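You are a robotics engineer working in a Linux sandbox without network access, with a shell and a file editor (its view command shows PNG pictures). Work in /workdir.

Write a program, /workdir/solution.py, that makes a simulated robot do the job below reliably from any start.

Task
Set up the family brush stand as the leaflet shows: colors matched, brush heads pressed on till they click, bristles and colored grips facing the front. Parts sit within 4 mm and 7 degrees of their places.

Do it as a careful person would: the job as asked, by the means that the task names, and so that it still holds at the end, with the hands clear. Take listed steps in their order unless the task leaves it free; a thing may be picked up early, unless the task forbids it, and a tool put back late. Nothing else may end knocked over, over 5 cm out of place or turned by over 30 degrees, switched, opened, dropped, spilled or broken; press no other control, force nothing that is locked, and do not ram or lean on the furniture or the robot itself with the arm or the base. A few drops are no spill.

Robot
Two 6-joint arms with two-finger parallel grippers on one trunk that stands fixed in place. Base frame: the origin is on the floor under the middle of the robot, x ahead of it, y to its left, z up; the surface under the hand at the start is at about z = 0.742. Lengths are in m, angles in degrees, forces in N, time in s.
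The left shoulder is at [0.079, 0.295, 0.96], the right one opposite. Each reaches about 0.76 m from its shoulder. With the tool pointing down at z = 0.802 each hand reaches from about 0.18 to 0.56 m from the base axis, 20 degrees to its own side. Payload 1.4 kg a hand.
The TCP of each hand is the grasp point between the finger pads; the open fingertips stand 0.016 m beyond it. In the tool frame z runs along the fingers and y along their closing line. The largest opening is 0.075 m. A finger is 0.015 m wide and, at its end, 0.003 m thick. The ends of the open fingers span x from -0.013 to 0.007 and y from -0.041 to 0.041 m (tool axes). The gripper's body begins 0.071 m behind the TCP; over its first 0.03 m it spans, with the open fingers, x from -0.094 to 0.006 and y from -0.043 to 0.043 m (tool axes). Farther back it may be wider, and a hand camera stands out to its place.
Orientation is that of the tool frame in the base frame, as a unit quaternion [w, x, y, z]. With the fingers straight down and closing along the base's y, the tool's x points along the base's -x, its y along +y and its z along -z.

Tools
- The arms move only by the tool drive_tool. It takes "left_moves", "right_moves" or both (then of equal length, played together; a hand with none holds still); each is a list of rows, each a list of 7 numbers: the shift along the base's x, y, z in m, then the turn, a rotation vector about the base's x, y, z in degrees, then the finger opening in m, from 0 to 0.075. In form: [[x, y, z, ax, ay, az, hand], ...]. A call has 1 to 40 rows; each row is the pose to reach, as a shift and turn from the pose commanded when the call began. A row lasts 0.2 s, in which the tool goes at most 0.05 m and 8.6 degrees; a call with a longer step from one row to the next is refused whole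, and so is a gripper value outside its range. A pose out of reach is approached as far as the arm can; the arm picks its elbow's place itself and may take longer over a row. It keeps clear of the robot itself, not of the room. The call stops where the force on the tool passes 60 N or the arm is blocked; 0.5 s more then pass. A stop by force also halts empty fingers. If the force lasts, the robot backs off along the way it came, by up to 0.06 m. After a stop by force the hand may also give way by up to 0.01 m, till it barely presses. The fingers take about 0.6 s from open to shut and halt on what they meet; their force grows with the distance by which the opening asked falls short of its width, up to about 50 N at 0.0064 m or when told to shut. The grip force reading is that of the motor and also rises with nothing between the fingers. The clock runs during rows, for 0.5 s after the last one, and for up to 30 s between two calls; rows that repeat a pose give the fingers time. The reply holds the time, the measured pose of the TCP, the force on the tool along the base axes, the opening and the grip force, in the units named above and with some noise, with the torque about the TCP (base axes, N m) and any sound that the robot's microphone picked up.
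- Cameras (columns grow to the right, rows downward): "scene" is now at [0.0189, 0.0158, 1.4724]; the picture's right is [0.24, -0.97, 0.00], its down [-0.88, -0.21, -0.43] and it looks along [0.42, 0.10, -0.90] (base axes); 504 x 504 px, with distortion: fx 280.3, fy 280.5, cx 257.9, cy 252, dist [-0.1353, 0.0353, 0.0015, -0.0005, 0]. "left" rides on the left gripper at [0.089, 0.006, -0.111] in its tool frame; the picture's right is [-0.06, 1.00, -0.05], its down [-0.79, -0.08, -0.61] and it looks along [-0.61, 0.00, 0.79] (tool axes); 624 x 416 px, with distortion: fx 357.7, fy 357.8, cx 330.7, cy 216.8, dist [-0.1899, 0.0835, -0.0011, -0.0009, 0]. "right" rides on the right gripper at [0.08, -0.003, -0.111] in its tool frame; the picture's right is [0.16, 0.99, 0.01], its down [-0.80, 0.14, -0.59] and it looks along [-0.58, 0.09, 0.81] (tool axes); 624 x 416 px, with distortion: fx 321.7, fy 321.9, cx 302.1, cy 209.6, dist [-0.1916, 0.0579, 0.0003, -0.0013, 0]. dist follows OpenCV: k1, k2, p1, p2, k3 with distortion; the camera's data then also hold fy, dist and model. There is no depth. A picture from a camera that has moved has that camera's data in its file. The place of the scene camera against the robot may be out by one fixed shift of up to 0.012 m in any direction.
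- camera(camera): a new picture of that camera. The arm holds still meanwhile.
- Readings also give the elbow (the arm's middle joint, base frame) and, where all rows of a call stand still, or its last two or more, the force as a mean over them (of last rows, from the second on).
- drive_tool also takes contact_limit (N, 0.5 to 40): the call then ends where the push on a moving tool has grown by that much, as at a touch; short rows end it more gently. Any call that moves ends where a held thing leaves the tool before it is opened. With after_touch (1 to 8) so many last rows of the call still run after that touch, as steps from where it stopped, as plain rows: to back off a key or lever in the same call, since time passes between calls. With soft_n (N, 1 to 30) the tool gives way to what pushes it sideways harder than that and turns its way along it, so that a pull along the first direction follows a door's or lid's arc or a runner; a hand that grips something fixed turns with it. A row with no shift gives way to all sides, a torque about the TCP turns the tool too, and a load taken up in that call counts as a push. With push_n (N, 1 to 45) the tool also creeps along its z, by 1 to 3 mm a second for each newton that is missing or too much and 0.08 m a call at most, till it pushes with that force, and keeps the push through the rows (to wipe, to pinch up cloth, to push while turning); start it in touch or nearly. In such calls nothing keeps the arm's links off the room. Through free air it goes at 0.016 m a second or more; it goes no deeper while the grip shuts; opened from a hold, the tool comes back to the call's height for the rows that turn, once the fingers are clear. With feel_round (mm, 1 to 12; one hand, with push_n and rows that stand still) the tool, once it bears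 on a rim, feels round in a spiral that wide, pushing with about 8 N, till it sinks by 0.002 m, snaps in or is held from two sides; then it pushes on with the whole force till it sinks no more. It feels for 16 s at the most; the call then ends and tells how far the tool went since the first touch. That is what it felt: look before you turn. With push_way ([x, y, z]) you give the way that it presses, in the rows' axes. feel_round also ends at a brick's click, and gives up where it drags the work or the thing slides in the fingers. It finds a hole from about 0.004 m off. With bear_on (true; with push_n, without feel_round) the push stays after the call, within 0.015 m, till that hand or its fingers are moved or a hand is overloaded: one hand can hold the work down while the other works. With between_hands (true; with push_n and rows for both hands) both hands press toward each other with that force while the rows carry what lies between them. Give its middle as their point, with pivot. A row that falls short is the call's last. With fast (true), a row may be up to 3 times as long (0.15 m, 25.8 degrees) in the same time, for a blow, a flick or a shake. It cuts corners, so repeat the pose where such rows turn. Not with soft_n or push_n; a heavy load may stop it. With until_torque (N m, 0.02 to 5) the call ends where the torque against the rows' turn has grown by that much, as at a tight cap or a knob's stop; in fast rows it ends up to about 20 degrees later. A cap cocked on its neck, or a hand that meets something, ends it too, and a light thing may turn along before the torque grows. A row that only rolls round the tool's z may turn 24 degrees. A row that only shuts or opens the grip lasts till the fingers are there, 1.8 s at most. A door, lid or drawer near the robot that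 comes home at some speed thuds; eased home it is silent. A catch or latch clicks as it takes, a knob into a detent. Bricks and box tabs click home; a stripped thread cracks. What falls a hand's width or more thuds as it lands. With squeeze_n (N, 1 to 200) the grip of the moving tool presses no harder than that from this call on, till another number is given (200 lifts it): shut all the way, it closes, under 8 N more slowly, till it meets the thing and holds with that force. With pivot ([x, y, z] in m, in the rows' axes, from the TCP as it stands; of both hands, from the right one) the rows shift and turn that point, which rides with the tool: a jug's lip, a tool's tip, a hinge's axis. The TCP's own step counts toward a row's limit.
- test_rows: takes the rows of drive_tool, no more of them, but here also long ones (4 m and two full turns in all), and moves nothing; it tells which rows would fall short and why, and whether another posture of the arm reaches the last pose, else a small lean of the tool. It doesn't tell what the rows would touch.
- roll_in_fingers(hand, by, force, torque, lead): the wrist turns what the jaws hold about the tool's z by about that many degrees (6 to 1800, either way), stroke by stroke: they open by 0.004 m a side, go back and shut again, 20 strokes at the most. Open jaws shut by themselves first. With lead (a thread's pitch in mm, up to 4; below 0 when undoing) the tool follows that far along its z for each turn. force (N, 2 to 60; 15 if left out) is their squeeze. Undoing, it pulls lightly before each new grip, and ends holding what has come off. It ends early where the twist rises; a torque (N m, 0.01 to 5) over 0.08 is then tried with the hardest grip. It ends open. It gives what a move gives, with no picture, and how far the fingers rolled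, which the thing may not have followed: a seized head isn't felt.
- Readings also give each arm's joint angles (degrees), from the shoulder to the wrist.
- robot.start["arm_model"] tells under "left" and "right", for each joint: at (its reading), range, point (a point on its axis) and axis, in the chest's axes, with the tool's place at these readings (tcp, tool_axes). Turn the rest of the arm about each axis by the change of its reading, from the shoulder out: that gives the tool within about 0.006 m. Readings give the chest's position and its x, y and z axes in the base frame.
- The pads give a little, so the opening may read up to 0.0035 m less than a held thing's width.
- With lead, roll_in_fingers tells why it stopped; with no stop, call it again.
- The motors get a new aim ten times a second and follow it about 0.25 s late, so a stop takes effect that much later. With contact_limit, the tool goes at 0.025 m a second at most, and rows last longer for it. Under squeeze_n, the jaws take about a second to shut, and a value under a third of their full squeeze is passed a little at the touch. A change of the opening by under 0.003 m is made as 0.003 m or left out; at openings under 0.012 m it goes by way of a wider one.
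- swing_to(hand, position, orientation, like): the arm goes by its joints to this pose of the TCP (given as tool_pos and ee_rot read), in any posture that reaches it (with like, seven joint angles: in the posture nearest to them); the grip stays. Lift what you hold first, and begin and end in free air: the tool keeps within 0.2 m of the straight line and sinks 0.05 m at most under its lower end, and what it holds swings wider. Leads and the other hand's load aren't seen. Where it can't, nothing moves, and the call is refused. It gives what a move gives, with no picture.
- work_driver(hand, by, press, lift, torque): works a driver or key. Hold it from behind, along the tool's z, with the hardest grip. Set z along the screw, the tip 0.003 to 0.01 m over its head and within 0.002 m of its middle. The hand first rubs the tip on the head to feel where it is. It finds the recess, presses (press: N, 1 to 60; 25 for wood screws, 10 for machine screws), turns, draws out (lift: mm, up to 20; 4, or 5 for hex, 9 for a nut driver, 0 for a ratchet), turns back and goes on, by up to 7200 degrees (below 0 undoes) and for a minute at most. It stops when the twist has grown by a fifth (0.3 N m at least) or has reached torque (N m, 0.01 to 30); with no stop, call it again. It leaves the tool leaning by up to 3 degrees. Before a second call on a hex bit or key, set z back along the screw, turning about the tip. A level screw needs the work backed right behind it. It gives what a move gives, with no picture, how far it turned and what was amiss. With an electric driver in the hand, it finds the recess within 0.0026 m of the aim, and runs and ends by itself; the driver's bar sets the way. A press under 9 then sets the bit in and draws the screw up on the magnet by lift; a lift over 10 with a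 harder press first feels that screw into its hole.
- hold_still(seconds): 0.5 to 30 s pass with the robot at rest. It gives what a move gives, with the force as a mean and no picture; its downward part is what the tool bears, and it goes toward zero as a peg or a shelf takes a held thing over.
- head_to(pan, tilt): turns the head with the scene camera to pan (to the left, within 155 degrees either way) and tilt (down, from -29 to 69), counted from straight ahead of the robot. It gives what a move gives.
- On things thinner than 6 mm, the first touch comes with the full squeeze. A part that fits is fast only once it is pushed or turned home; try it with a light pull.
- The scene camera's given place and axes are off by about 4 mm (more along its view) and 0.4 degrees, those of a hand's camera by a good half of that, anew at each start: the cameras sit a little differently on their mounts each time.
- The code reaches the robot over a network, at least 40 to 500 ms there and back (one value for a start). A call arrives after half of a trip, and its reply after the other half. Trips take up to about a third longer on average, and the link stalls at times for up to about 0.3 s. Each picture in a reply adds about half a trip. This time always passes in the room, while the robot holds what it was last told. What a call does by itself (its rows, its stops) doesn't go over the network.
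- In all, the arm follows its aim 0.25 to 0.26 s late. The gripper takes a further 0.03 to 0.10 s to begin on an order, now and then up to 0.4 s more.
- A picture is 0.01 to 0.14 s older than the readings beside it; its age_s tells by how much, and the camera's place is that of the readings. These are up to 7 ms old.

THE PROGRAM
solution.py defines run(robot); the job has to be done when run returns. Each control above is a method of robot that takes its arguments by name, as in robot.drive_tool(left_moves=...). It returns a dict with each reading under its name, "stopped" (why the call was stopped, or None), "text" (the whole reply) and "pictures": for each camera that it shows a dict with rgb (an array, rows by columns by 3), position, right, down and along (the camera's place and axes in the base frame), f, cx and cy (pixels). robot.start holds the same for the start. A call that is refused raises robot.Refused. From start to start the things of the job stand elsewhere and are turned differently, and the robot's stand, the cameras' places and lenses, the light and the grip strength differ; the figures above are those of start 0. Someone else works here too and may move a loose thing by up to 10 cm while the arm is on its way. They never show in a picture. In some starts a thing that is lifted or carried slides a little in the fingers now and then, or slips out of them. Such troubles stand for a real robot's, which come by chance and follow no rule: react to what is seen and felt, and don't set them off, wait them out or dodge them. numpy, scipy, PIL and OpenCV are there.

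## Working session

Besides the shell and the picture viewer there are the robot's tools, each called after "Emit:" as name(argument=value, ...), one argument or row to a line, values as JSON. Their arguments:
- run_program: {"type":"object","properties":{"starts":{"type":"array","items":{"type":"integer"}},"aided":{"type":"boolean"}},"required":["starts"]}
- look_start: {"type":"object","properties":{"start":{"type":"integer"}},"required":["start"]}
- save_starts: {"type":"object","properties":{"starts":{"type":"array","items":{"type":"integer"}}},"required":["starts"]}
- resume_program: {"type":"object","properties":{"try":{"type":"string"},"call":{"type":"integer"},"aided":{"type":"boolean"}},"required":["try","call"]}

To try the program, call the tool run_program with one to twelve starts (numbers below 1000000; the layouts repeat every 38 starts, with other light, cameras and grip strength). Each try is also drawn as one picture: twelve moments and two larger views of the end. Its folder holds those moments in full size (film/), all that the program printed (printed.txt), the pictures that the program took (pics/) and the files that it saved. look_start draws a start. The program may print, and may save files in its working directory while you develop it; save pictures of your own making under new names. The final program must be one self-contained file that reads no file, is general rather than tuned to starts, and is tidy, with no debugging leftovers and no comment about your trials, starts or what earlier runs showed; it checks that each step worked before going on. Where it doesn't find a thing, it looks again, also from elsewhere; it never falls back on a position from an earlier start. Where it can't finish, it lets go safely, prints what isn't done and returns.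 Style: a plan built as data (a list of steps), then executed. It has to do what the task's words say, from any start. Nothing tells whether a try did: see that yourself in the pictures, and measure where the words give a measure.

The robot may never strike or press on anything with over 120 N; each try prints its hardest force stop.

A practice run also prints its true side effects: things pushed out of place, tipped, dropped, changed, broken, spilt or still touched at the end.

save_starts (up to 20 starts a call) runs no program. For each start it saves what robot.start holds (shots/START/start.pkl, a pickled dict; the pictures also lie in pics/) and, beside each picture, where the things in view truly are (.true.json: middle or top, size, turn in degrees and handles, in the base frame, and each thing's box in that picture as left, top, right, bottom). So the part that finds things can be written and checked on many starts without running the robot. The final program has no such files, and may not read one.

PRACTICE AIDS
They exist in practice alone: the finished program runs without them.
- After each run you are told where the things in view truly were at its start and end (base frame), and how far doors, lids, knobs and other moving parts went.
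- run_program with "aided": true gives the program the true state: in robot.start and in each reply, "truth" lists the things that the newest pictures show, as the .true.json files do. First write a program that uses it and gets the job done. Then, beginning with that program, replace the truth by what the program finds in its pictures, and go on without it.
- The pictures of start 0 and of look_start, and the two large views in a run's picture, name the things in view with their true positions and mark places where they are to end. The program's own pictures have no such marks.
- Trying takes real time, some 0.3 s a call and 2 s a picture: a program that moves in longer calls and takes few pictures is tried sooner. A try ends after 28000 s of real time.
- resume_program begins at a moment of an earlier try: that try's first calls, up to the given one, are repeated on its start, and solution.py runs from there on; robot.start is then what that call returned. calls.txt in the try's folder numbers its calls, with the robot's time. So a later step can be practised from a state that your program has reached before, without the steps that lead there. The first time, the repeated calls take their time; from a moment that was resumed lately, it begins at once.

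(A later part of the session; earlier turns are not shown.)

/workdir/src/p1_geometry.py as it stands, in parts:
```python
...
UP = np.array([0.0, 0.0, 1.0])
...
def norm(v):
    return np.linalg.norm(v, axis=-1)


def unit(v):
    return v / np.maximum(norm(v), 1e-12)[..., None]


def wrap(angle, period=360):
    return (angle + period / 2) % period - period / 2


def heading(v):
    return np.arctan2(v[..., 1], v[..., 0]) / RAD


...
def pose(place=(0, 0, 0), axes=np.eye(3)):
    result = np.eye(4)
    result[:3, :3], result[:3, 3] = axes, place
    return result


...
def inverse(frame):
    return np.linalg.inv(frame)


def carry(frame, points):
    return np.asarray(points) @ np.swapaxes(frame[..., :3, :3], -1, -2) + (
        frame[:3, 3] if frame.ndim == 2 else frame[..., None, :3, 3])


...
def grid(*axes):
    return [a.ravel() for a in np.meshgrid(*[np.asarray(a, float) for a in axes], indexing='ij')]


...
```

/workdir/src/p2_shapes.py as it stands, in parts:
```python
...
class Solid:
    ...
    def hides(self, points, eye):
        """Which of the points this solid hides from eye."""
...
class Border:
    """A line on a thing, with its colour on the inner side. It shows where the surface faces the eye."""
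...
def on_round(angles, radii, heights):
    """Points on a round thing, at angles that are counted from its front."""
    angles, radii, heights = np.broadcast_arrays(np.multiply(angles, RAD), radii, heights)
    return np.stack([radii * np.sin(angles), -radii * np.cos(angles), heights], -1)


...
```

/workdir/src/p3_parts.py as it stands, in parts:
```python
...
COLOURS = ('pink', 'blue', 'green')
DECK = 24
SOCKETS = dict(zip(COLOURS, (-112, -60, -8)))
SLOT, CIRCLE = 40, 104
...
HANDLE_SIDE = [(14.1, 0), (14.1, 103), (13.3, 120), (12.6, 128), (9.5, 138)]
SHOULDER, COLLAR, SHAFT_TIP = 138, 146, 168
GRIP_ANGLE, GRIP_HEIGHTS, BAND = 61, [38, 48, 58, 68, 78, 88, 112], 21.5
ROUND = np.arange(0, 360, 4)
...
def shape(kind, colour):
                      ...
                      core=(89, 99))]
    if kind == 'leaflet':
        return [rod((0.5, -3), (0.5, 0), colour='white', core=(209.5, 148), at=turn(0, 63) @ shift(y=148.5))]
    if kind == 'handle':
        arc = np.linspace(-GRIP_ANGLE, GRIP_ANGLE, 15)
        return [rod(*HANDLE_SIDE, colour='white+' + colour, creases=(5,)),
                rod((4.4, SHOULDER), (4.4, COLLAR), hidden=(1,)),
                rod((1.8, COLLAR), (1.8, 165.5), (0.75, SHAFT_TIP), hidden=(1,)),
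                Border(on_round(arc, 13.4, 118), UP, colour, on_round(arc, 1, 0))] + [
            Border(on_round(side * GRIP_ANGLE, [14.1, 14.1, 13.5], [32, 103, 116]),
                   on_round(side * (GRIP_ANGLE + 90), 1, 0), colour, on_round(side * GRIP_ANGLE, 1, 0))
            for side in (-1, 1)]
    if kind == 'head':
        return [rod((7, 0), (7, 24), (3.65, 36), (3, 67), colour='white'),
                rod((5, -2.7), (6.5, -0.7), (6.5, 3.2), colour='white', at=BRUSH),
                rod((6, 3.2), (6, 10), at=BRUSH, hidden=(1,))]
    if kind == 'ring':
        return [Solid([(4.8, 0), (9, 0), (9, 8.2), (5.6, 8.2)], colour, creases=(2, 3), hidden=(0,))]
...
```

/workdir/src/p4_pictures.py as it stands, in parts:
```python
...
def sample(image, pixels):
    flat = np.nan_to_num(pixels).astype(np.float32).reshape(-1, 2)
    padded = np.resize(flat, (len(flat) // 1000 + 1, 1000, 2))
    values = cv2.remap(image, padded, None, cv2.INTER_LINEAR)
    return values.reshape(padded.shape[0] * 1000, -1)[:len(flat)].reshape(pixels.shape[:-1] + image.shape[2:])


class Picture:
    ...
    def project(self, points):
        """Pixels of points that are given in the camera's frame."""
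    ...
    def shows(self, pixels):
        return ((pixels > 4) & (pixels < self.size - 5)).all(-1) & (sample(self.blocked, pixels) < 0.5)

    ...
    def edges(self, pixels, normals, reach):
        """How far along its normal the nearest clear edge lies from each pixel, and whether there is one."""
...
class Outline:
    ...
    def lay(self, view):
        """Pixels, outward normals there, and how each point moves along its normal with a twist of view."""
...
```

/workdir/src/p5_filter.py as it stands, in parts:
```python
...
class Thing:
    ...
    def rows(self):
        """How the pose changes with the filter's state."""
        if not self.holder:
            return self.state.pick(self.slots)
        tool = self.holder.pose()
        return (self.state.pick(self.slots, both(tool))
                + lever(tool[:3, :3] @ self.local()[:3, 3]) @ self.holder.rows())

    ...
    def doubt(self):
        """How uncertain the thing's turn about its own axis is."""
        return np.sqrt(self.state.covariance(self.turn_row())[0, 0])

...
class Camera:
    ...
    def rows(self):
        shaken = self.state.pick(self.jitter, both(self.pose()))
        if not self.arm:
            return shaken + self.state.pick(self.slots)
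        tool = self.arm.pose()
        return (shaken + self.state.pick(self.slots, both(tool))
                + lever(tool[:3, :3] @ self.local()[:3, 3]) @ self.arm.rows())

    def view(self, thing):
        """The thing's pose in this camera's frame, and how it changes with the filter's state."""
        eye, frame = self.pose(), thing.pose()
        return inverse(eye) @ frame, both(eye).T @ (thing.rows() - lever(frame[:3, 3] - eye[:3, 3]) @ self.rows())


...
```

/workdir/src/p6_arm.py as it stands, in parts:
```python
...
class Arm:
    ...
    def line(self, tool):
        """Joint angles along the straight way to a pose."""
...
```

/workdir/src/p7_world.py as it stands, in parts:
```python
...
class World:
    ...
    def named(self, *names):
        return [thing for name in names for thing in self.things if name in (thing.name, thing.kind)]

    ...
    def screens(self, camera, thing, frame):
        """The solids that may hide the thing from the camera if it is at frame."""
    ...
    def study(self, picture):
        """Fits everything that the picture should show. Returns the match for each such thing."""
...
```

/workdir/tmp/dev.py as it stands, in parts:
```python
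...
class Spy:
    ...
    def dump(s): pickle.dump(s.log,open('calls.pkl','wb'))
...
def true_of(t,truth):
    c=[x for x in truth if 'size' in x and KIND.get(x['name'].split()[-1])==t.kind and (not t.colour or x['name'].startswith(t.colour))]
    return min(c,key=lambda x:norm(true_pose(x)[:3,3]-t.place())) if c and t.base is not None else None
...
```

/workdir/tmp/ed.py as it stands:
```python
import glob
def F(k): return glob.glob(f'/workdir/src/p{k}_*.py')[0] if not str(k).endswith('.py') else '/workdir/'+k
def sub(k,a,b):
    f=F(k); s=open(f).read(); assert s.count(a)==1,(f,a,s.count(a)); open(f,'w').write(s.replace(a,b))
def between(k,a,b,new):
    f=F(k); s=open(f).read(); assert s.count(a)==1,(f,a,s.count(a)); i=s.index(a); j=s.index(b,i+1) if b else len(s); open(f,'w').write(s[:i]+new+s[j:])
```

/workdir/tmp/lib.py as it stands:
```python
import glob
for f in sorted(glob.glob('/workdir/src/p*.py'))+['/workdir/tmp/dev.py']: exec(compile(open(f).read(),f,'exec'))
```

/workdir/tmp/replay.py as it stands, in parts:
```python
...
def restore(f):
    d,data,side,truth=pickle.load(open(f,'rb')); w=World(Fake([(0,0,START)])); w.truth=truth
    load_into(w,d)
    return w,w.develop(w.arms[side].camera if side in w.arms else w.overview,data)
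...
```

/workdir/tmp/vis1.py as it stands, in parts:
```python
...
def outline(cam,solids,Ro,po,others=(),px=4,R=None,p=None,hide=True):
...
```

```bash
cd /workdir/runs; sed -n '/DONE 305/,$p' 025_start13/out.txt | cut -c1-230 | head -90
```

```text
DONE 305 497s green handle est[0.1 0.3 0.1 0.0 0.0 0.4] true[-0.5 0.1 0.0 -2.0] tilt 0,0
 grasp 305 pink ring right pitch 20 z 16 q [-4.4 43.2 100.1 19.8 87.9 -5.3] doubt 9.8
    308 r pinkring(76,0.87,1.37,4) [4.3 -2.5 3.2 0.0] 
    310 r pinkring(84,0.92,1.42,0) [4.3 -2.4 3.2 0.0] 
    312 r pinkring(92,0.86,1.31,3) [4.3 -2.3 3.2 0.0] 
    315 r pinkring(61,0.67,1.10,0) [3.9 -3.6 2.9 0.0] 
   gap 17.5 in hand [-0.0 0.6 0.7 0.9 -0.0 0.1]
    317 r pinkring(60,0.90,1.11,1) [3.9 -3.2 2.7 0.0] 
 stand_on 317 pink ring [395.0 10.0 736.2]
    319 r pinkring(60,0.80,1.22,0) [2.9 -2.2 3.6 0.0] 
    321 r pinkring(60,0.77,1.11,0) [2.0 -2.2 3.9 0.0] 
    330 r pinkring(59,0.73,1.06,0) [1.4 -1.6 3.9 0.0] 
    335 r pinkring(60,0.80,1.06,1) [2.0 -1.6 4.5 0.0] 
    337 r pinkring(58,0.66,1.06,0) [2.1 -1.6 3.7 0.0] 
    341 r pinkring(75,0.80,1.59,1) [2.5 -2.0 4.8 0.0] 
 grasp 341 pink ring left pitch 45 z 16 q [41.0 37.0 127.8 -28.5 91.4 0.1] doubt 9.4
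    344 l pinkring(93,0.99,1.12,3) [3.6 -1.0 3.2 0.0] 
    346 l pinkring(109,0.98,1.28,2) [3.7 -1.0 3.2 0.0] 
    wide blue ring 1.65,4->2.25 [-0.8 1.2 3.3 -0.0 1.3 -0.1]
    348 l pinkring(119,0.86,1.19,3) [3.7 -0.9 3.2 0.0] 
    353 l pinkring(83,0.65,1.10,1) [3.9 -0.7 2.5 0.0] 
   gap 17.5 in hand [0.4 0.1 0.8 0.1 -0.4 0.7]
    355 l pinkring(85,0.67,1.22,1) [3.2 -0.9 3.1 0.0] 
 insert 355 pink ring ending 98,0
    357 l pinkhandle(80,0.55,0.88,1) pinkring(84,0.75,1.30,1) [3.5 -1.5 2.8 0.0] [5.2 -1.6 3.1 1.0] est[-0.8 -2.0 48.6 -0.4 -0.6 0.2] true[1.0 -2.0 49.0 112.5] tilt 1,0
    wide pink handle 1.15,1->1.49 [1.4 2.2 7.9 -0.5 1.9 0.1]
    359 l pinkhandle(129,0.48,1.01,4) pinkring(85,0.73,1.46,1) [2.6 -0.2 1.7 0.0] [7.3 -2.1 3.2 3.4] est[-5.6 0.2 34.9 -0.4 -0.2 0.4] true[0.0 -2.0 36.0 111.5] tilt 0,0
    366 l pinkhandle(124,0.50,1.04,4) pinkring(84,0.71,1.42,0) [3.0 -0.8 1.7 0.0] [8.0 -2.5 3.2 3.5] est[-1.0 0.1 33.4 -0.1 -1.6 0.0] true[5.0 -2.0 35.0 111.5] tilt 1,0
    375 l pinkhandle(125,0.49,0.99,2) pinkring(85,0.73,1.36,0) [3.2 -1.0 1.7 0.0] [8.4 -2.7 3.3 3.5] est[-1.3 -0.9 33.3 -1.3 -1.4 1.5] true[5.0 -3.0 35.0 113.5] tilt 1,0
  BLOCKED 385 pink ring 28.4 for 23
    wide pink ring 1.33,3->2.09 [-0.2 0.6 -2.6 9.0 4.5 -1.4]
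    387 l pinkhandle(90,0.56,0.79,4) pinkring(84,0.71,1.37,4) [3.4 -0.8 5.7 0.0] [8.4 -2.7 3.3 3.5] est[0.3 -0.5 42.9 2.8 7.3 4.6] true[7.0 -3.0 40.0 113.5] tilt 4,0
    396 l pinkhandle(96,0.62,0.68,2) pinkring(85,0.62,1.46,1) [1.5 -1.0 6.4 0.0] [8.4 -2.8 3.3 3.5] est[-0.6 0.6 39.6 3.6 7.5 4.7] true[8.0 -2.0 36.0 112.5] tilt 5,0
    405 l pinkhandle(122,0.59,0.74,1) pinkring(84,0.71,1.48,0) [1.6 -0.6 6.6 0.0] [8.5 -2.9 3.3 3.5] est[-0.6 -1.0 34.3 3.1 7.8 4.8] true[8.0 -4.0 30.0 112.5] tilt 5,0
  BLOCKED 415 pink ring 30.9 for 23
    417 l pinkhandle(115,0.60,0.86,1) pinkring(54,0.72,1.11,0) [1.6 0.7 3.4 0.0] [6.4 -2.1 2.8 3.4] est[3.1 -2.5 30.5 0.3 0.1 -0.0] true[9.0 -6.0 30.0 109.5] tilt 2,1
    426 l pinkhandle(126,0.48,0.95,11) pinkring(53,0.94,1.30,0) [1.3 0.6 2.0 0.0] [8.7 -3.3 3.3 3.2] est[1.4 -0.5 30.1 0.3 0.7 1.1] true[10.0 -5.0 31.0 110.5] tilt 3,0
    435 l pinkhandle(124,0.45,0.96,4) pinkring(52,0.85,1.35,0) [1.2 0.7 2.0 0.0] [8.9 -3.3 3.4 3.2] est[2.0 -1.3 31.0 -0.3 0.7 1.6] true[11.0 -6.0 32.0 110.5] tilt 2,0
  BLOCKED 440 pink ring 28.2 for 23
    442 l pinkhandle(127,0.43,0.98,9) pinkring(53,0.89,1.36,1) [1.3 0.7 1.7 0.0] [9.0 -2.7 3.0 3.0] est[0.0 0.1 28.7 0.0 0.1 0.7] true[9.0 -4.0 30.0 109.5] tilt 2,1
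    wide pink ring 1.90,0->2.33 [0.1 -0.2 2.6 -0.1 0.2 -0.3]
    451 l pinkhandle!(119,0.41,0.94,12) pinkring(50,0.92,1.41,1) [3.7 -0.9 2.0 0.0] [9.0 -3.7 3.4 3.0] est[0.5 -0.5 34.9 0.2 -0.2 0.8] true[7.0 -4.0 36.0 109.5] tilt 2,0
    453 l pinkhandle(128,0.48,0.98,4) pinkring(84,0.94,1.50,0) [3.7 -1.8 2.0 0.0] [9.2 -3.8 3.5 3.0] est[-1.8 0.8 32.5 0.8 0.6 0.6] true[5.0 -2.0 33.0 108.5] tilt 3,0
    455 l pinkhandle(135,0.50,1.08,5) pinkring(53,0.96,1.50,1) [4.2 -1.1 1.9 0.0] [9.4 -3.8 3.5 3.0] est[-3.6 1.5 26.4 0.9 1.0 0.7] true[3.0 -2.0 27.0 108.5] tilt 4,0
    wide green handle 1.52,4->1.88 [0.2 0.6 0.0 -0.1 -3.4 -0.6]
    457 l pinkhandle(186,0.56,1.11,16) bluehandle!(211,0.36,0.99,9) pinkring(48,0.85,1.43,0) [5.6 -0.1 2.3 0.0] [7.4 -1.9 2.9 3.0] est[-3.2 -0.3 -0.2 0.1 0.5 0.0] true[0.0 -3.0 0.0 108.5] tilt 3,2
    461 l pinkhandle(157,0.47,1.13,6) pinkring(78,0.59,1.17,14) [8.4 -4.4 -0.3 0.0] [9.9 -4.0 3.5 3.1] est[-3.0 0.5 -3.9 0.2 1.9 0.2] true[0.0 0.0 0.0 108.5] tilt 0,0
  inspect pink ring doubt 3.6
    463 l pinkring(68,0.71,1.08,3) [6.9 -3.2 0.1 0.0] 
 grasp 463 pink ring left pitch 55 z 15 q [20.3 43.5 74.0 11.6 96.1 2.9] doubt 3.6
    465 l pinkring(80,0.61,1.27,2) [7.1 -3.3 -0.0 0.0] 
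    467 l pinkring(92,0.52,1.43,11) [7.6 -3.3 -0.4 0.0] 
    469 l pinkring(99,0.69,1.76,5) [7.9 -3.4 -0.6 0.0] 
    475 l pinkring(36,0.97,1.77,1) [7.9 -2.9 -0.4 0.0] 
   gap 17.7 in hand [1.7 0.5 -0.1 0.1 0.8 1.2]
    477 l pinkring(44,0.93,1.77,1) [7.7 -3.2 1.1 0.0] 
 insert 477 pink ring ending 90,0
    479 l pinkhandle(69,0.48,0.85,10) pinkring(45,0.98,1.86,1) [9.4 -3.4 2.9 0.0] [10.3 -3.1 3.5 3.4] est[2.6 -1.6 52.3 -0.3 -1.3 -0.1] true[5.0 -2.0 53.0 108.0] tilt 0,0
    481 l pinkhandle(97,0.55,0.81,5) pinkring(45,1.00,1.84,0) [10.0 -3.1 3.9 0.0] [10.2 -3.0 3.5 3.4] est[0.2 -1.3 39.8 -0.2 -0.4 -0.3] true[2.0 -2.0 39.0 108.0] tilt 1,0
    wide pink handle 1.23,1->1.50 [-0.9 1.6 6.0 -0.5 -1.1 -0.6]
    490 l pinkhandle(130,0.49,1.01,3) pinkring(45,1.00,1.87,0) [7.4 -2.9 1.9 0.0] [10.8 -3.5 3.5 2.6] est[-2.2 3.5 32.8 1.2 0.4 0.9] true[3.0 2.0 34.0 109.0] tilt 2,0
    499 l pinkhandle(128,0.44,0.93,2) pinkring(45,0.91,1.88,0) [7.8 -3.3 2.1 0.0] [11.2 -3.6 3.5 2.6] est[-0.4 0.1 32.0 -0.0 0.0 1.2] true[5.0 -1.0 33.0 109.0] tilt 1,0
    501 l pinkhandle(129,0.53,1.09,3) pinkring(45,1.00,1.82,0) [8.0 -2.4 2.0 0.0] [11.5 -3.7 3.5 2.3] est[-2.5 1.2 25.4 0.0 0.2 1.2] true[3.0 -1.0 27.0 109.0] tilt 2,0
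    503 l pinkhandle(189,0.58,1.27,24) pinkring(42,0.81,1.66,0) [8.2 -2.7 2.3 0.0] [9.9 -2.8 3.0 3.6] est[-2.6 -0.8 -0.2 0.0 0.8 -0.3] true[1.0 -2.0 1.0 109.0] tilt 2,1
    507 l pinkhandle(170,0.50,1.13,8) pinkring(75,0.56,1.30,11) [10.5 -5.6 -1.0 0.0] [11.2 -3.9 3.5 4.0] est[-2.8 -0.6 -4.5 0.1 2.8 -0.1] true[0.0 0.0 0.0 109.0] tilt 0,0
  inspect pink ring doubt 3.7
    509 l pinkring(65,0.65,1.03,1) [10.5 -5.6 -1.1 0.0] 
 grasp 509 pink ring left pitch 55 z 15 q [20.2 45.9 69.1 15.8 95.1 3.0] doubt 3.7
    wide pink ring 1.69,2->1.98 [1.5 -0.1 -0.5 0.4 0.0 -0.1]
    511 l pinkring(85,0.64,1.34,1) [10.5 -3.9 -1.1 0.0] 
    wide pink ring 1.92,3->2.17 [-0.8 -0.0 2.4 0.2 0.9 -0.1]
    513 l pinkring(78,0.65,1.52,1) [12.3 -5.4 -1.1 0.0] 
    wide pink ring 2.15,1->2.50 [-0.1 0.7 -6.8 0.3 -0.4 0.1]
    515 l pinkring(79,0.87,1.62,6) [6.2 -3.4 -0.7 0.0] 
    519 l bluehandle!(207,0.36,0.81,8) pinkring(40,0.80,1.51,2) [6.7 -3.5 -1.0 0.0] 
   gap 18.4 in hand [-0.2 -0.2 0.2 0.5 0.7 0.0]
    521 l pinkring(44,0.61,1.30,5) [7.1 -2.8 0.6 0.0] 
 insert 521 pink ring ending 82,0
    523 l pinkhandle(98,0.48,0.71,6) pinkring(44,0.68,1.35,2) [8.2 -3.8 4.9 0.0] [10.0 -3.5 3.6 4.3] est[0.1 -2.3 40.8 -0.0 0.3 -0.2] true[4.0 -3.0 39.0 107.5] tilt 3,0
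    525 l pinkhandle(132,0.48,1.00,12) pinkring(45,0.64,1.31,0) [7.0 -3.1 2.2 0.0] [10.1 -3.6 3.6 4.2] est[-2.3 -1.4 31.0 0.2 0.7 -0.2] true[3.0 -3.0 32.0 107.5] tilt 3,0
    528 l pinkhandle(132,0.46,1.06,4) pinkring(44,0.66,1.33,0) [6.2 -2.2 2.4 0.0] [10.2 -3.6 3.5 4.2] est[-1.2 0.5 32.3 0.6 0.2 -0.2] true[5.0 -2.0 33.0 107.5] tilt 3,0
    531 l pinkhandle(126,0.46,0.91,3) pinkring(76,0.78,1.43,0) [6.8 -2.2 2.3 0.0] [10.3 -3.5 3.5 4.2] est[0.3 -0.6 33.8 -0.1 -0.1 0.3] true[6.0 -3.0 34.0 107.5] tilt 4,0
  BLOCKED 533 pink ring 28.1 for 23
    535 l pinkhandle!(101,0.42,0.75,3) pinkring(45,1.00,1.86,2) [6.8 -2.5 2.0 0.0] [10.3 -3.5 3.5 4.2] est[1.4 -2.9 36.5 -0.1 -0.6 -0.1] true[7.0 -5.0 37.0 103.5] tilt 5,0
    544 l pinkhandle!(125,0.38,0.96,3) pinkring(45,0.96,1.89,1) [6.7 -2.7 1.9 0.0] [10.3 -3.5 3.5 4.2] est[-0.7 -0.2 34.4 -0.3 0.2 1.2] true[5.0 -2.0 35.0 105.5] tilt 6,0
    548 l pinkhandle(129,0.45,0.99,3) pinkring(45,1.00,1.88,1) [6.2 -1.9 2.6 0.0] [10.4 -3.5 3.5 4.2] est[-0.4 0.8 33.1 0.6 -0.2 0.7] true[6.0 -2.0 33.0 104.5] tilt 6,0
  BLOCKED 551 pink ring 28.7 for 23
    553 l pinkhandle(107,0.47,0.80,2) pinkring(44,0.89,1.92,1) [5.6 -2.6 3.0 0.0] [10.6 -3.6 3.5 4.2] est[0.8 -1.0 36.5 -0.1 -0.5 -0.3] true[8.0 -3.0 36.0 103.5] tilt 6,0
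    562 l pinkhandle(129,0.49,0.97,3) pinkring(45,1.00,1.91,1) [5.7 -2.1 2.6 0.0] [10.7 -3.6 3.4 4.2] est[0.8 -0.4 34.1 -0.2 -0.4 0.5] true[8.0 -3.0 34.0 104.5] tilt 6,0
    567 l pinkhandle!(131,0.42,0.97,7) pinkring(45,0.98,1.88,1) [5.2 -1.8 2.8 0.0] [10.7 -3.5 3.4 4.2] est[1.4 -1.2 32.3 -0.4 -0.4 0.8] true[9.0 -4.0 32.0 104.5] tilt 6,0
```

```bash
cd /workdir/tmp && cat full.py zoom.py; python3 full.py 2 025_start13:357:359:375:503
```

```text
from replay import *
# full.py COLS run:n ... -> tmp/a.png: whole pictures with overlay
ims=[]; cols=int(sys.argv[1])
for a in sys.argv[2:]:
    r,*ns=a.split(':')
    for n in ns:
        d=glob.glob('/workdir/runs/'+r)[-1]; w,p=restore(f'{d}/s{int(n):03d}.pkl'); im=overlay(w,p,w.study(p),S=1); im=cv2.resize(im,(624,416)); cv2.putText(im,f'{r[-7:]}:{n}',(3,14),0,.5,(0,255,255),1); ims.append(im)
while len(ims)%cols: ims.append(0*ims[0])
cv2.imwrite('/workdir/tmp/a.png',np.vstack([np.hstack(ims[r:r+cols]) for r in range(0,len(ims),cols)]))
from replay import *
# zoom.py run:n:name[:z[:half]] ... -> tmp/a.png: raw and overlay crops round a thing
ims=[]; cols=int(sys.argv[1]); S=int(sys.argv[2])
for a in sys.argv[3:]:
    r,n,name,*m=a.split(':'); d=glob.glob('/workdir/runs/'+r+'*')[-1]; w,p=restore(f'{d}/s{int(n):03d}.pkl'); ms=w.study(p)
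    o=np.array([float(x) for x in m[0].split(',')]) if m else None; best=None
    for t in w.located():
        if t.name.replace(' ','')==name:
            c=carry(p.camera.view(t)[0],o if o is not None else [0,0,t.height/2]); u=p.project(c)
            if best is None or norm(u-p.size/2)<best[0]: best=(norm(u-p.size/2),u,c,t)
    _,u,c,t=best; half=(float(m[1]) if len(m)>1 else 1.2*max(t.radius,t.height/2))*p.focal[0]/c[2]; k=S/2/half
    M=np.array([[-k,0,S/2+k*u[0]],[0,-k,S/2+k*u[1]]]); raw=cv2.warpAffine(p.rgb[...,::-1].astype(np.uint8),M,(S,S),flags=cv2.INTER_CUBIC); im=raw.copy()
    for x,mm in ms.items():
        if hasattr(mm,'outline'):
            for v in mm.outline.lay(mm.view)[0]: cv2.circle(im,tuple(int(z) for z in (M@np.r_[v,1])*8),8,(255,0,255) if mm.good else (0,0,255),-1,cv2.LINE_AA,3)
    cv2.putText(raw,f'{r[-7:]}:{n}',(3,14),0,.45,(0,255,255),1); ims.append(np.vstack([raw,im]))
while len(ims)%cols: ims.append(0*ims[0])
cv2.imwrite('/workdir/tmp/a.png',np.vstack([np.hstack(ims[r:r+cols]) for r in range(0,len(ims),cols)]))
```

View /workdir/tmp/a.png

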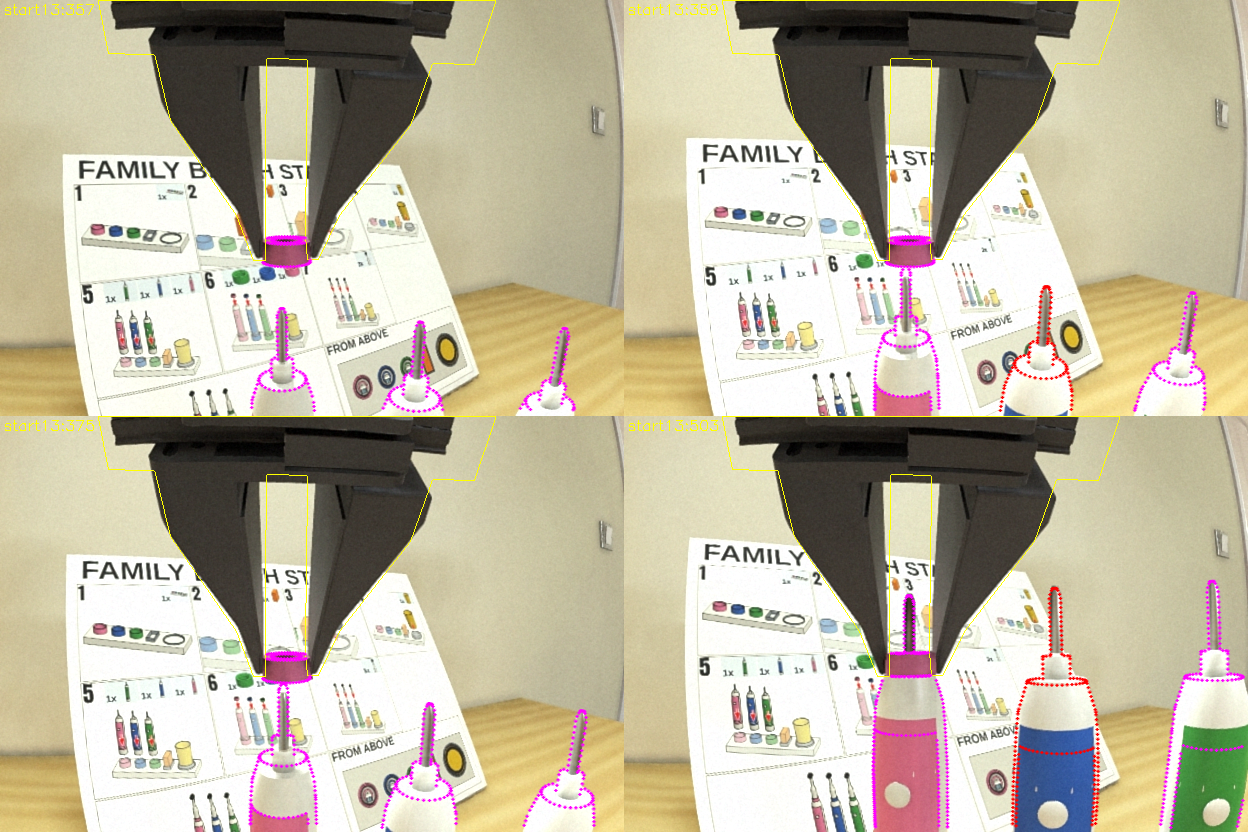

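```bash
cd /workdir/tmp && cat > t3.py <<'E'
from replay import *
import glob,os
for d in sorted(glob.glob('/workdir/runs/02[345]_*')):
    R={}
    for f in sorted(glob.glob(d+'/s*.pkl'))[8::5]:
        try: w,p=restore(f)
        except Exception as e: continue
        if not p.camera.arm: continue
        hs=[t for t in w.named('handle') if t.known and t.doubt()<8 and norm(p.camera.view(t)[0][:3,3])<300]
        if not hs: continue
        for t in hs:
            t.solids=t.bodies
        ms=w.study(p)
        for t in hs:
            if t in ms and ms[t].good and ms[t].quality>.7 and ms[t].count>100:
                v=ms[t].view; e=inverse(v)[:3,3]; a=np.clip(wrap(heading(e)+90),-45,45)
                if abs(wrap(heading(e)+90))>80: continue
                z=np.arange(108,132,.25); r=np.interp(z,*np.array(HANDLE_SIDE).T[::-1]); u=p.project(carry(v,on_round(a,r,z)))
                if not p.shows(u).all(): continue
                c=sample(p.smooth,u); g=norm(np.diff(c,axis=0)); R.setdefault(t.colour,[]).append((round(np.degrees(np.arctan2(e[2]-120,norm(e[:2])))),float(z[g.argmax()])))
    print(d[-12:],R)
E
python3 t3.py
```

```text
s/023_start0 {'green': [(24, 124.0), (8, 123.75), (8, 123.75), (36, 124.0), (38, 123.75)], 'blue': [(-2, 123.75), (-1, 123.75), (44, 124.0)], 'pink': [(29, 124.0), (16, 123.75), (15, 123.75), (48, 124.25)]}
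s/023_start9 {}
s/024_start0 {'green': [(8, 123.5), (8, 123.5), (23, 123.75), (8, 123.5), (36, 123.75)], 'blue': [(-2, 123.75), (-1, 124.0), (33, 124.0), (46, 123.5), (42, 123.75)], 'pink': [(30, 123.75)]}
/024_start13 {}
s/024_start2 {'green': [(14, 123.75), (19, 123.75), (27, 123.75), (21, 124.25)], 'pink': [(19, 123.5)], 'blue': [(20, 123.75), (30, 123.75)]}
/024_start26 {'pink': [(14, 123.75), (11, 124.0)], 'green': [(11, 123.5)]}
s/024_start3 {'pink': [(-2, 124.0), (10, 124.0), (46, 123.5)], 'green': [(-4, 123.5), (-11, 124.25), (0, 123.75), (47, 123.25)], 'blue': [(43, 123.75), (40, 123.75)]}
s/024_start9 {'green': [(9, 123.75), (44, 123.5), (33, 123.75)], 'pink': [(36, 123.75), (46, 123.75), (43, 123.25), (35, 123.75), (42, 123.0), (37, 124.25)], 'blue': [(41, 123.75), (38, 123.75), (31, 123.5)]}
s/025_start0 {}
s/025_start1 {}
/025_start13 {'pink': [(-6, 123.75), (-6, 108.25), (-5, 123.5)], 'blue': [(-12, 124.0), (-12, 123.5)], 'green': [(1, 123.75), (-13, 123.75), (-13, 123.75)]}
s/025_start2 {}
/025_start26 {}
s/025_start4 {}
s/025_start5 {}
s/025_start6 {}
```

```bash
cd /workdir/tmp && cat > e.py <<'E'
from ed import *
sub(3,"on_round(arc, 13.4, 118)","on_round(arc, 13, 123.9)")
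sub(3,"[14.1, 14.1, 13.5], [32, 103, 116]","[14.1, 14.1, 13.2], [32, 103, 122]")
E
python3 e.py; cat > t3.py <<'E'
from replay import *
import glob,os
# unwrap the handle's surface
acc={}
A=np.arange(-180,180,1.); Z=np.arange(0,140,.25); pts=on_round(A[None,:],np.interp(Z,*np.array(HANDLE_SIDE).T[::-1])[:,None],Z[:,None])
for d in sorted(glob.glob('/workdir/runs/02[45]_*')):
    for f in sorted(glob.glob(d+'/s*.pkl'))[8:130:4]:
        try: w,p=restore(f)
        except Exception as e: continue
        if not p.camera.arm: continue
        hs=[t for t in w.named('handle') if t.known and t.doubt()<3 and norm(p.camera.view(t)[0][:3,3])<300]
        if not hs: continue
        ms=w.study(p)
        for t in hs:
            x=true_of(t,w.truth)
            if x and t in ms and ms[t].good and ms[t].quality>.75 and ms[t].count>100:
                v=ms[t].view; e=inverse(v)[:3,3]; u=p.project(carry(v,pts)); ok=p.shows(u)&((unit((e-pts))*unit(pts*[1,1,0])).sum(-1)>.4)
                for solid,frame in w.screens(p.camera,t,t.pose()):
                    b=inverse(frame); ok[ok]=~solid.hides(carry(b@v,pts[ok]),b[:3,3])
                a=acc.setdefault(t.colour,[0,0]); a[0]=a[0]+sample(p.rgb,u)*ok[...,None]; a[1]=a[1]+ok
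im=np.hstack([(a[0]/np.maximum(a[1],1)[...,None])[::-1,:,::-1] for a in acc.values()]).astype(np.uint8).copy()
for z in range(0,140,10): cv2.putText(im,str(z),(0,559-4*z),0,.35,(0,0,255)); cv2.line(im,(0,559-4*z),(8,559-4*z),(0,0,255))
cv2.imwrite('a.png',im); pickle.dump(acc,open('acc.pkl','wb'))
E
python3 t3.py
```

```text
(no output)
```

View /workdir/tmp/a.png

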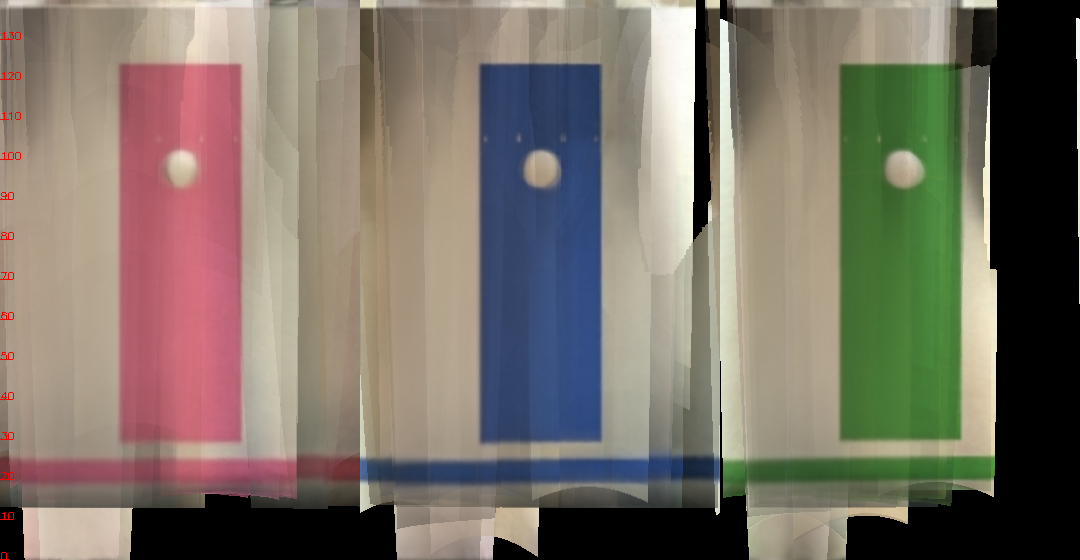

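```bash
cd /workdir/tmp && cat > e.py <<'E'
from ed import *
sub(3,"Border(on_round(arc, 13, 123.9), UP, colour, on_round(arc, 1, 0))] + [","Border(on_round(arc, 13, 123.9), UP, colour, on_round(arc, 1, 0)),\n                Border(on_round(arc, 14.1, 29.7), -UP, colour, on_round(arc, 1, 0))] + [")
sub(3,"112], 21.5","112], 22.5")
E
python3 e.py; cat > t3.py <<'E'
from replay import *
import glob,os
acc={}
for d in sorted(glob.glob('/workdir/runs/02[45]_*')):
    for f in sorted(glob.glob(d+'/s*.pkl'))[8:200:5]:
        try: w,p=restore(f)
        except Exception as e: continue
        if not p.camera.arm: continue
        for t,m in w.study(p).items():
            if m.good and m.quality>.55 and norm(carry(m.view,[0,0,t.height/2]))<(240 if t.radius<50 else 330):
                u,n,s=m.outline.lay(m.view); o,ok=p.edges(u,n,6); rows=m.outline.rows; mm=norm(carry(m.view,rows[:,:3]))/p.focal[0]
                for r,a,b,c in zip(rows,o,ok,mm):
                    vert=abs(r[5])>.7; rad=norm(r[:2])
                    if t.kind=='stand': rad=min([norm(r[:2]-[x,0]) for x in SOCKETS.values()]+[norm(r[:2]-[CIRCLE,0])]); rad=rad if rad<33 and r[2]>23.9 and abs(r[1])<35 and abs(r[0]-SLOT)>13 else -1
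                    if t.kind in('tray','floss'): rad=0
                    if t.kind=='head' and r[2]>60: key=('H',0,round(r[1]/2)*2)
                    else: key=('V',round(r[2]/10)*10,round(rad/10)*10) if vert else ('R',round(r[2],1),round(rad,1))
                    acc.setdefault((t.kind,)+key,[]).append((a*c,b,abs(a)<.7 and b))
for k in sorted(acc):
    v=np.array(acc[k])
    if len(v)>150: print(*k,len(v),f'in {v[:,2].mean():.2f} found {v[:,1].mean():.2f}',np.percentile(v[v[:,1]>0,0],[15,50,85]))
E
python3 t3.py
```

```text
cup R 0.0 22.3 399 in 0.73 found 0.99 [-0.14  0.07  0.43]
cup R 79.6 25.4 723 in 0.80 found 0.99 [-0.12  0.02  0.17]
cup R 79.6 27.6 1157 in 0.65 found 1.00 [-0.92 -0.04  0.12]
cup V 10 20 209 in 0.56 found 1.00 [0.   0.22 0.6 ]
cup V 20 20 207 in 0.56 found 1.00 [-0.16  0.15  0.58]
cup V 30 20 231 in 0.59 found 1.00 [-0.44  0.08  0.46]
cup V 50 30 245 in 0.68 found 0.99 [-0.31  0.04  0.33]
cup V 60 30 160 in 0.76 found 0.97 [-0.33 -0.01  0.21]
floss R 0.0 0 255 in 0.87 found 1.00 [-0.08  0.04  0.22]
floss R 2.4 0 448 in 0.78 found 1.00 [-0.19  0.01  0.32]
floss R 43.6 0 749 in 0.82 found 1.00 [-0.23 -0.03  0.1 ]
floss R 46.0 0 1366 in 0.89 found 1.00 [-0.08  0.02  0.18]
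floss V 0 0 175 in 0.75 found 0.99 [-0.17  0.02  0.29]
floss V 10 0 507 in 0.83 found 1.00 [-0.11  0.01  0.21]
floss V 20 0 717 in 0.87 found 1.00 [-0.11  0.01  0.12]
floss V 30 0 606 in 0.84 found 1.00 [-0.16 -0.01  0.13]
floss V 40 0 545 in 0.80 found 0.99 [-0.08  0.04  0.27]
handle R 0.0 14.1 183 in 0.92 found 0.97 [-0.05  0.04  0.14]
handle R 29.7 14.1 869 in 0.87 found 0.99 [-0.05  0.03  0.21]
handle R 123.9 13.0 1177 in 0.89 found 0.99 [-0.06  0.04  0.16]
handle R 138.0 9.5 2752 in 0.69 found 0.97 [-0.16  0.04  0.41]
handle R 146.0 4.4 643 in 0.42 found 0.95 [-0.57 -0.17  0.28]
handle R 168.0 0.8 350 in 0.63 found 1.00 [-0.18  0.1   0.47]
handle V 10 10 402 in 0.74 found 1.00 [-0.35 -0.01  0.3 ]
handle V 20 10 1115 in 0.65 found 1.00 [-0.63  0.    0.33]
handle V 30 10 1393 in 0.79 found 1.00 [-0.35  0.01  0.21]
handle V 40 10 1862 in 0.84 found 1.00 [-0.18  0.02  0.21]
handle V 50 10 1869 in 0.84 found 1.00 [-0.21  0.02  0.2 ]
handle V 60 10 1853 in 0.85 found 1.00 [-0.2   0.02  0.19]
handle V 70 10 1913 in 0.82 found 1.00 [-0.24  0.02  0.21]
handle V 80 10 1944 in 0.80 found 1.00 [-0.29  0.02  0.19]
handle V 90 10 1837 in 0.79 found 1.00 [-0.25  0.02  0.22]
handle V 100 10 1821 in 0.75 found 0.99 [-0.27  0.03  0.25]
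handle V 110 10 1887 in 0.80 found 1.00 [-0.28  0.01  0.18]
handle V 120 10 1759 in 0.75 found 0.99 [-0.35 -0.07  0.14]
handle V 130 10 1182 in 0.81 found 0.99 [-0.24 -0.    0.17]
handle V 140 0 785 in 0.76 found 0.97 [-0.17  0.09  0.26]
handle V 140 10 477 in 0.72 found 0.98 [-0.36  0.03  0.26]
handle V 150 0 1098 in 0.71 found 0.98 [-0.19  0.11  0.27]
handle V 160 0 941 in 0.65 found 0.96 [-0.28  0.1   0.29]
handle V 170 0 206 in 0.61 found 0.98 [-0.41  0.11  0.33]
head H 0 -10 355 in 0.48 found 0.97 [-1.17 -0.03  0.36]
head H 0 -4 234 in 0.43 found 0.97 [-1.03 -0.04  0.34]
head H 0 0 272 in 0.53 found 0.98 [-1.25 -0.11  0.15]
head R 0.0 7.0 476 in 0.93 found 1.00 [-0.11 -0.    0.1 ]
head V 0 10 250 in 0.83 found 0.99 [-0.28  0.01  0.21]
head V 10 10 357 in 0.87 found 0.99 [-0.22  0.    0.18]
head V 20 10 384 in 0.85 found 0.99 [-0.24 -0.01  0.15]
head V 30 10 209 in 0.81 found 0.99 [-0.3  -0.06  0.11]
head V 40 0 460 in 0.90 found 0.99 [-0.19 -0.02  0.11]
head V 50 0 394 in 0.87 found 0.99 [-0.18  0.02  0.15]
head V 60 0 171 in 0.80 found 0.98 [-0.21  0.04  0.21]
ring R 0.0 9.0 1250 in 0.88 found 1.00 [-0.13 -0.02  0.18]
ring R 8.2 5.6 1551 in 0.64 found 1.00 [-0.24 -0.    1.14]
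ring R 8.2 9.0 2368 in 0.80 found 1.00 [-0.14  0.    0.2 ]
ring V 0 10 353 in 0.86 found 1.00 [-0.1   0.07  0.22]
ring V 10 10 220 in 0.77 found 1.00 [-0.49  0.07  0.23]
saucer R 0.0 27.7 458 in 0.68 found 0.96 [-0.17  0.07  0.95]
saucer R 14.0 26.4 1584 in 0.53 found 0.99 [-0.88  0.02  0.63]
saucer R 14.0 27.9 1637 in 0.49 found 1.00 [-1.19 -0.01  0.47]
saucer V 10 30 151 in 0.60 found 1.00 [-0.56  0.13  0.42]
stand R 1.9 -1 1247 in 0.42 found 1.00 [-1.63 -0.6  -0.01]
stand R 6.4 -1 924 in 0.92 found 1.00 [-0.39 -0.1   0.05]
stand R 19.0 -1 1463 in 0.98 found 1.00 [-0.08  0.02  0.12]
stand R 22.5 -1 3831 in 0.90 found 0.99 [-0.28 -0.07  0.08]
stand R 24.0 -1 2134 in 0.86 found 0.99 [-0.17  0.06  0.23]
stand R 24.0 14.7 789 in 0.79 found 0.98 [-0.06  0.07  0.3 ]
stand R 24.0 18.3 2153 in 0.92 found 1.00 [-0.11  0.06  0.22]
stand R 24.0 28.6 1040 in 0.89 found 1.00 [-0.15 -0.03  0.14]
stand R 24.0 32.1 2125 in 0.91 found 1.00 [-0.23 -0.04  0.1 ]
stand R 27.2 28.6 1097 in 0.63 found 1.00 [-1.35 -0.12  0.11]
stand R 28.7 30.0 718 in 0.67 found 1.00 [-0.72  0.07  0.38]
stand R 28.7 32.1 1850 in 0.68 found 1.00 [-0.91 -0.04  0.23]
stand R 35.8 -1 1466 in 0.70 found 0.99 [-0.94  0.04  0.26]
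stand R 42.0 18.3 3241 in 0.77 found 1.00 [-0.22  0.12  0.35]
stand V 10 0 285 in 0.62 found 1.00 [-0.71  0.08  0.5 ]
stand V 20 0 404 in 0.78 found 0.99 [-0.24  0.17  0.4 ]
stand V 30 0 652 in 0.79 found 1.00 [-0.1   0.14  0.33]
stand V 30 20 1013 in 0.68 found 1.00 [-0.6  -0.24  0.01]
stand V 30 30 230 in 0.73 found 1.00 [-0.62 -0.14  0.14]
stand V 40 20 845 in 0.84 found 0.99 [-0.29 -0.02  0.22]
tray R 0.0 0 1883 in 0.43 found 0.99 [-1.22  0.05  1.64]
tray R 4.0 0 1345 in 0.41 found 0.99 [-0.96  0.1   2.18]
tray R 7.3 0 10677 in 0.74 found 0.99 [-0.49  0.01  0.34]
tray R 8.0 0 407 in 0.29 found 0.93 [-2.86 -0.03  1.7 ]
tray R 16.0 0 1173 in 0.21 found 0.99 [-2.61 -1.28  0.13]
tray R 24.0 0 161 in 0.18 found 0.99 [-3.56 -1.62  1.2 ]
tray V 0 0 197 in 0.49 found 0.99 [-1.43 -0.02  0.75]
tray V 10 0 637 in 0.47 found 0.98 [-2.17 -0.03  0.65]
tray V 20 0 270 in 0.46 found 0.97 [-2.08 -0.03  0.67]
```

```bash
cd /workdir/tmp && cat > t3.py <<'E'
from replay import *
import glob,os
for d in sorted(glob.glob('/workdir/runs/02[45]_*')):
    R={}; W={}
    for f in sorted(glob.glob(d+'/s0[0-4]*.pkl')):
        try: w,p=restore(f)
        except Exception as e: continue
        if not p.camera.arm: continue
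        ms=w.study(p); s=w.named('stand')[0]
        if s in ms and ms[s].good:
            u=p.project(carry(ms[s].view,np.c_[(*grid(np.arange(-130,66,4),[-34,-30,30,34],[DECK]),)])); u=u[p.shows(u)]
            if len(u)>60: W.setdefault(p.camera.name,[]).append(np.median(sample(p.smooth,u),0))
        for t in w.named('ring'):
            if t in ms and ms[t].good and p.camera.name=='right':
                v=ms[t].view; top=p.project(carry(v,on_round(ROUND[::8],7.3,8.2)))
                R.setdefault(t.colour,[]).append(np.median(sample(p.smooth,top),0))
    g=np.median(W['right'],0); g=g.mean()/g
    print(d[-12:],*[f'{k} {np.round(np.median(v,0))} {np.round(np.std(v/np.mean(v,1)[:,None],0).max(),3)}' for k,v in W.items()],*[f"{c} {np.round(cv2.cvtColor((np.median(R[c],0)*g/255).astype('f')[None,None],cv2.COLOR_RGB2HSV)[0,0]*[1,100,100]).astype(int)}" for c in COLOURS[:2] if c in R])
E
python3 t3.py
```

```text
s/024_start0 left [244. 247. 245.] 0.017000000923871994 right [230. 226. 227.] 0.0010000000474974513 pink [337  21  82] blue [217  58  74]
/024_start13 left [254. 254. 254.] 0.0 right [229. 227. 239.] 0.009999999776482582 pink [329  28  87]
s/024_start2 left [247. 249. 250.] 0.05299999937415123 right [250. 243. 240.] 0.0 pink [327  26  70] blue [215  57  95]
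/024_start26 left [230. 246. 240.] 0.00800000037997961 right [253. 254. 253.] 0.019999999552965164 pink [335  25  99] blue [216  59  91]
s/024_start3 left [227. 224. 222.] 0.2639999985694885 right [254. 252. 234.] 0.017000000923871994 pink [341  31  90] blue [211  50  74]
s/024_start9 left [216. 216. 219.] 0.04699999839067459 right [255. 255. 254.] 0.0 pink [341  32  97] blue [216  53  83]
s/025_start0 left [242. 247. 246.] 0.014999999664723873 right [232. 227. 227.] 0.0010000000474974513 pink [339  24  84] blue [218  59  75]
s/025_start1 left [254. 254. 254.] 0.0020000000949949026 right [248. 227. 213.] 0.003000000026077032 pink [337  26  84] blue [217  53  74]
/025_start13 left [254. 254. 254.] 0.1379999965429306 right [229. 226. 239.] 0.009999999776482582 pink [329  28  90] blue [218  59  76]
s/025_start2 left [247. 248. 249.] 0.009999999776482582 right [250. 243. 240.] 0.0 pink [330  25  93] blue [214  57  94]
/025_start26 left [231. 248. 242.] 0.007000000216066837 right [226. 244. 239.] 0.017999999225139618 pink [331  25 102] blue [217  56  94]
s/025_start4 left [251. 247. 218.] 0.009999999776482582 right [254. 254. 245.] 0.013000000268220901 pink [336  28  96] blue [217  54  72]
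s/025_start5 left [250. 244. 236.] 0.006000000052154064 right [230. 225. 218.] 0.003000000026077032 pink [342  31  80] blue [215  55  72]
s/025_start6 left [254. 255. 255.] 0.012000000104308128 right [228. 246. 246.] 0.003000000026077032 blue [215  58  80]
```

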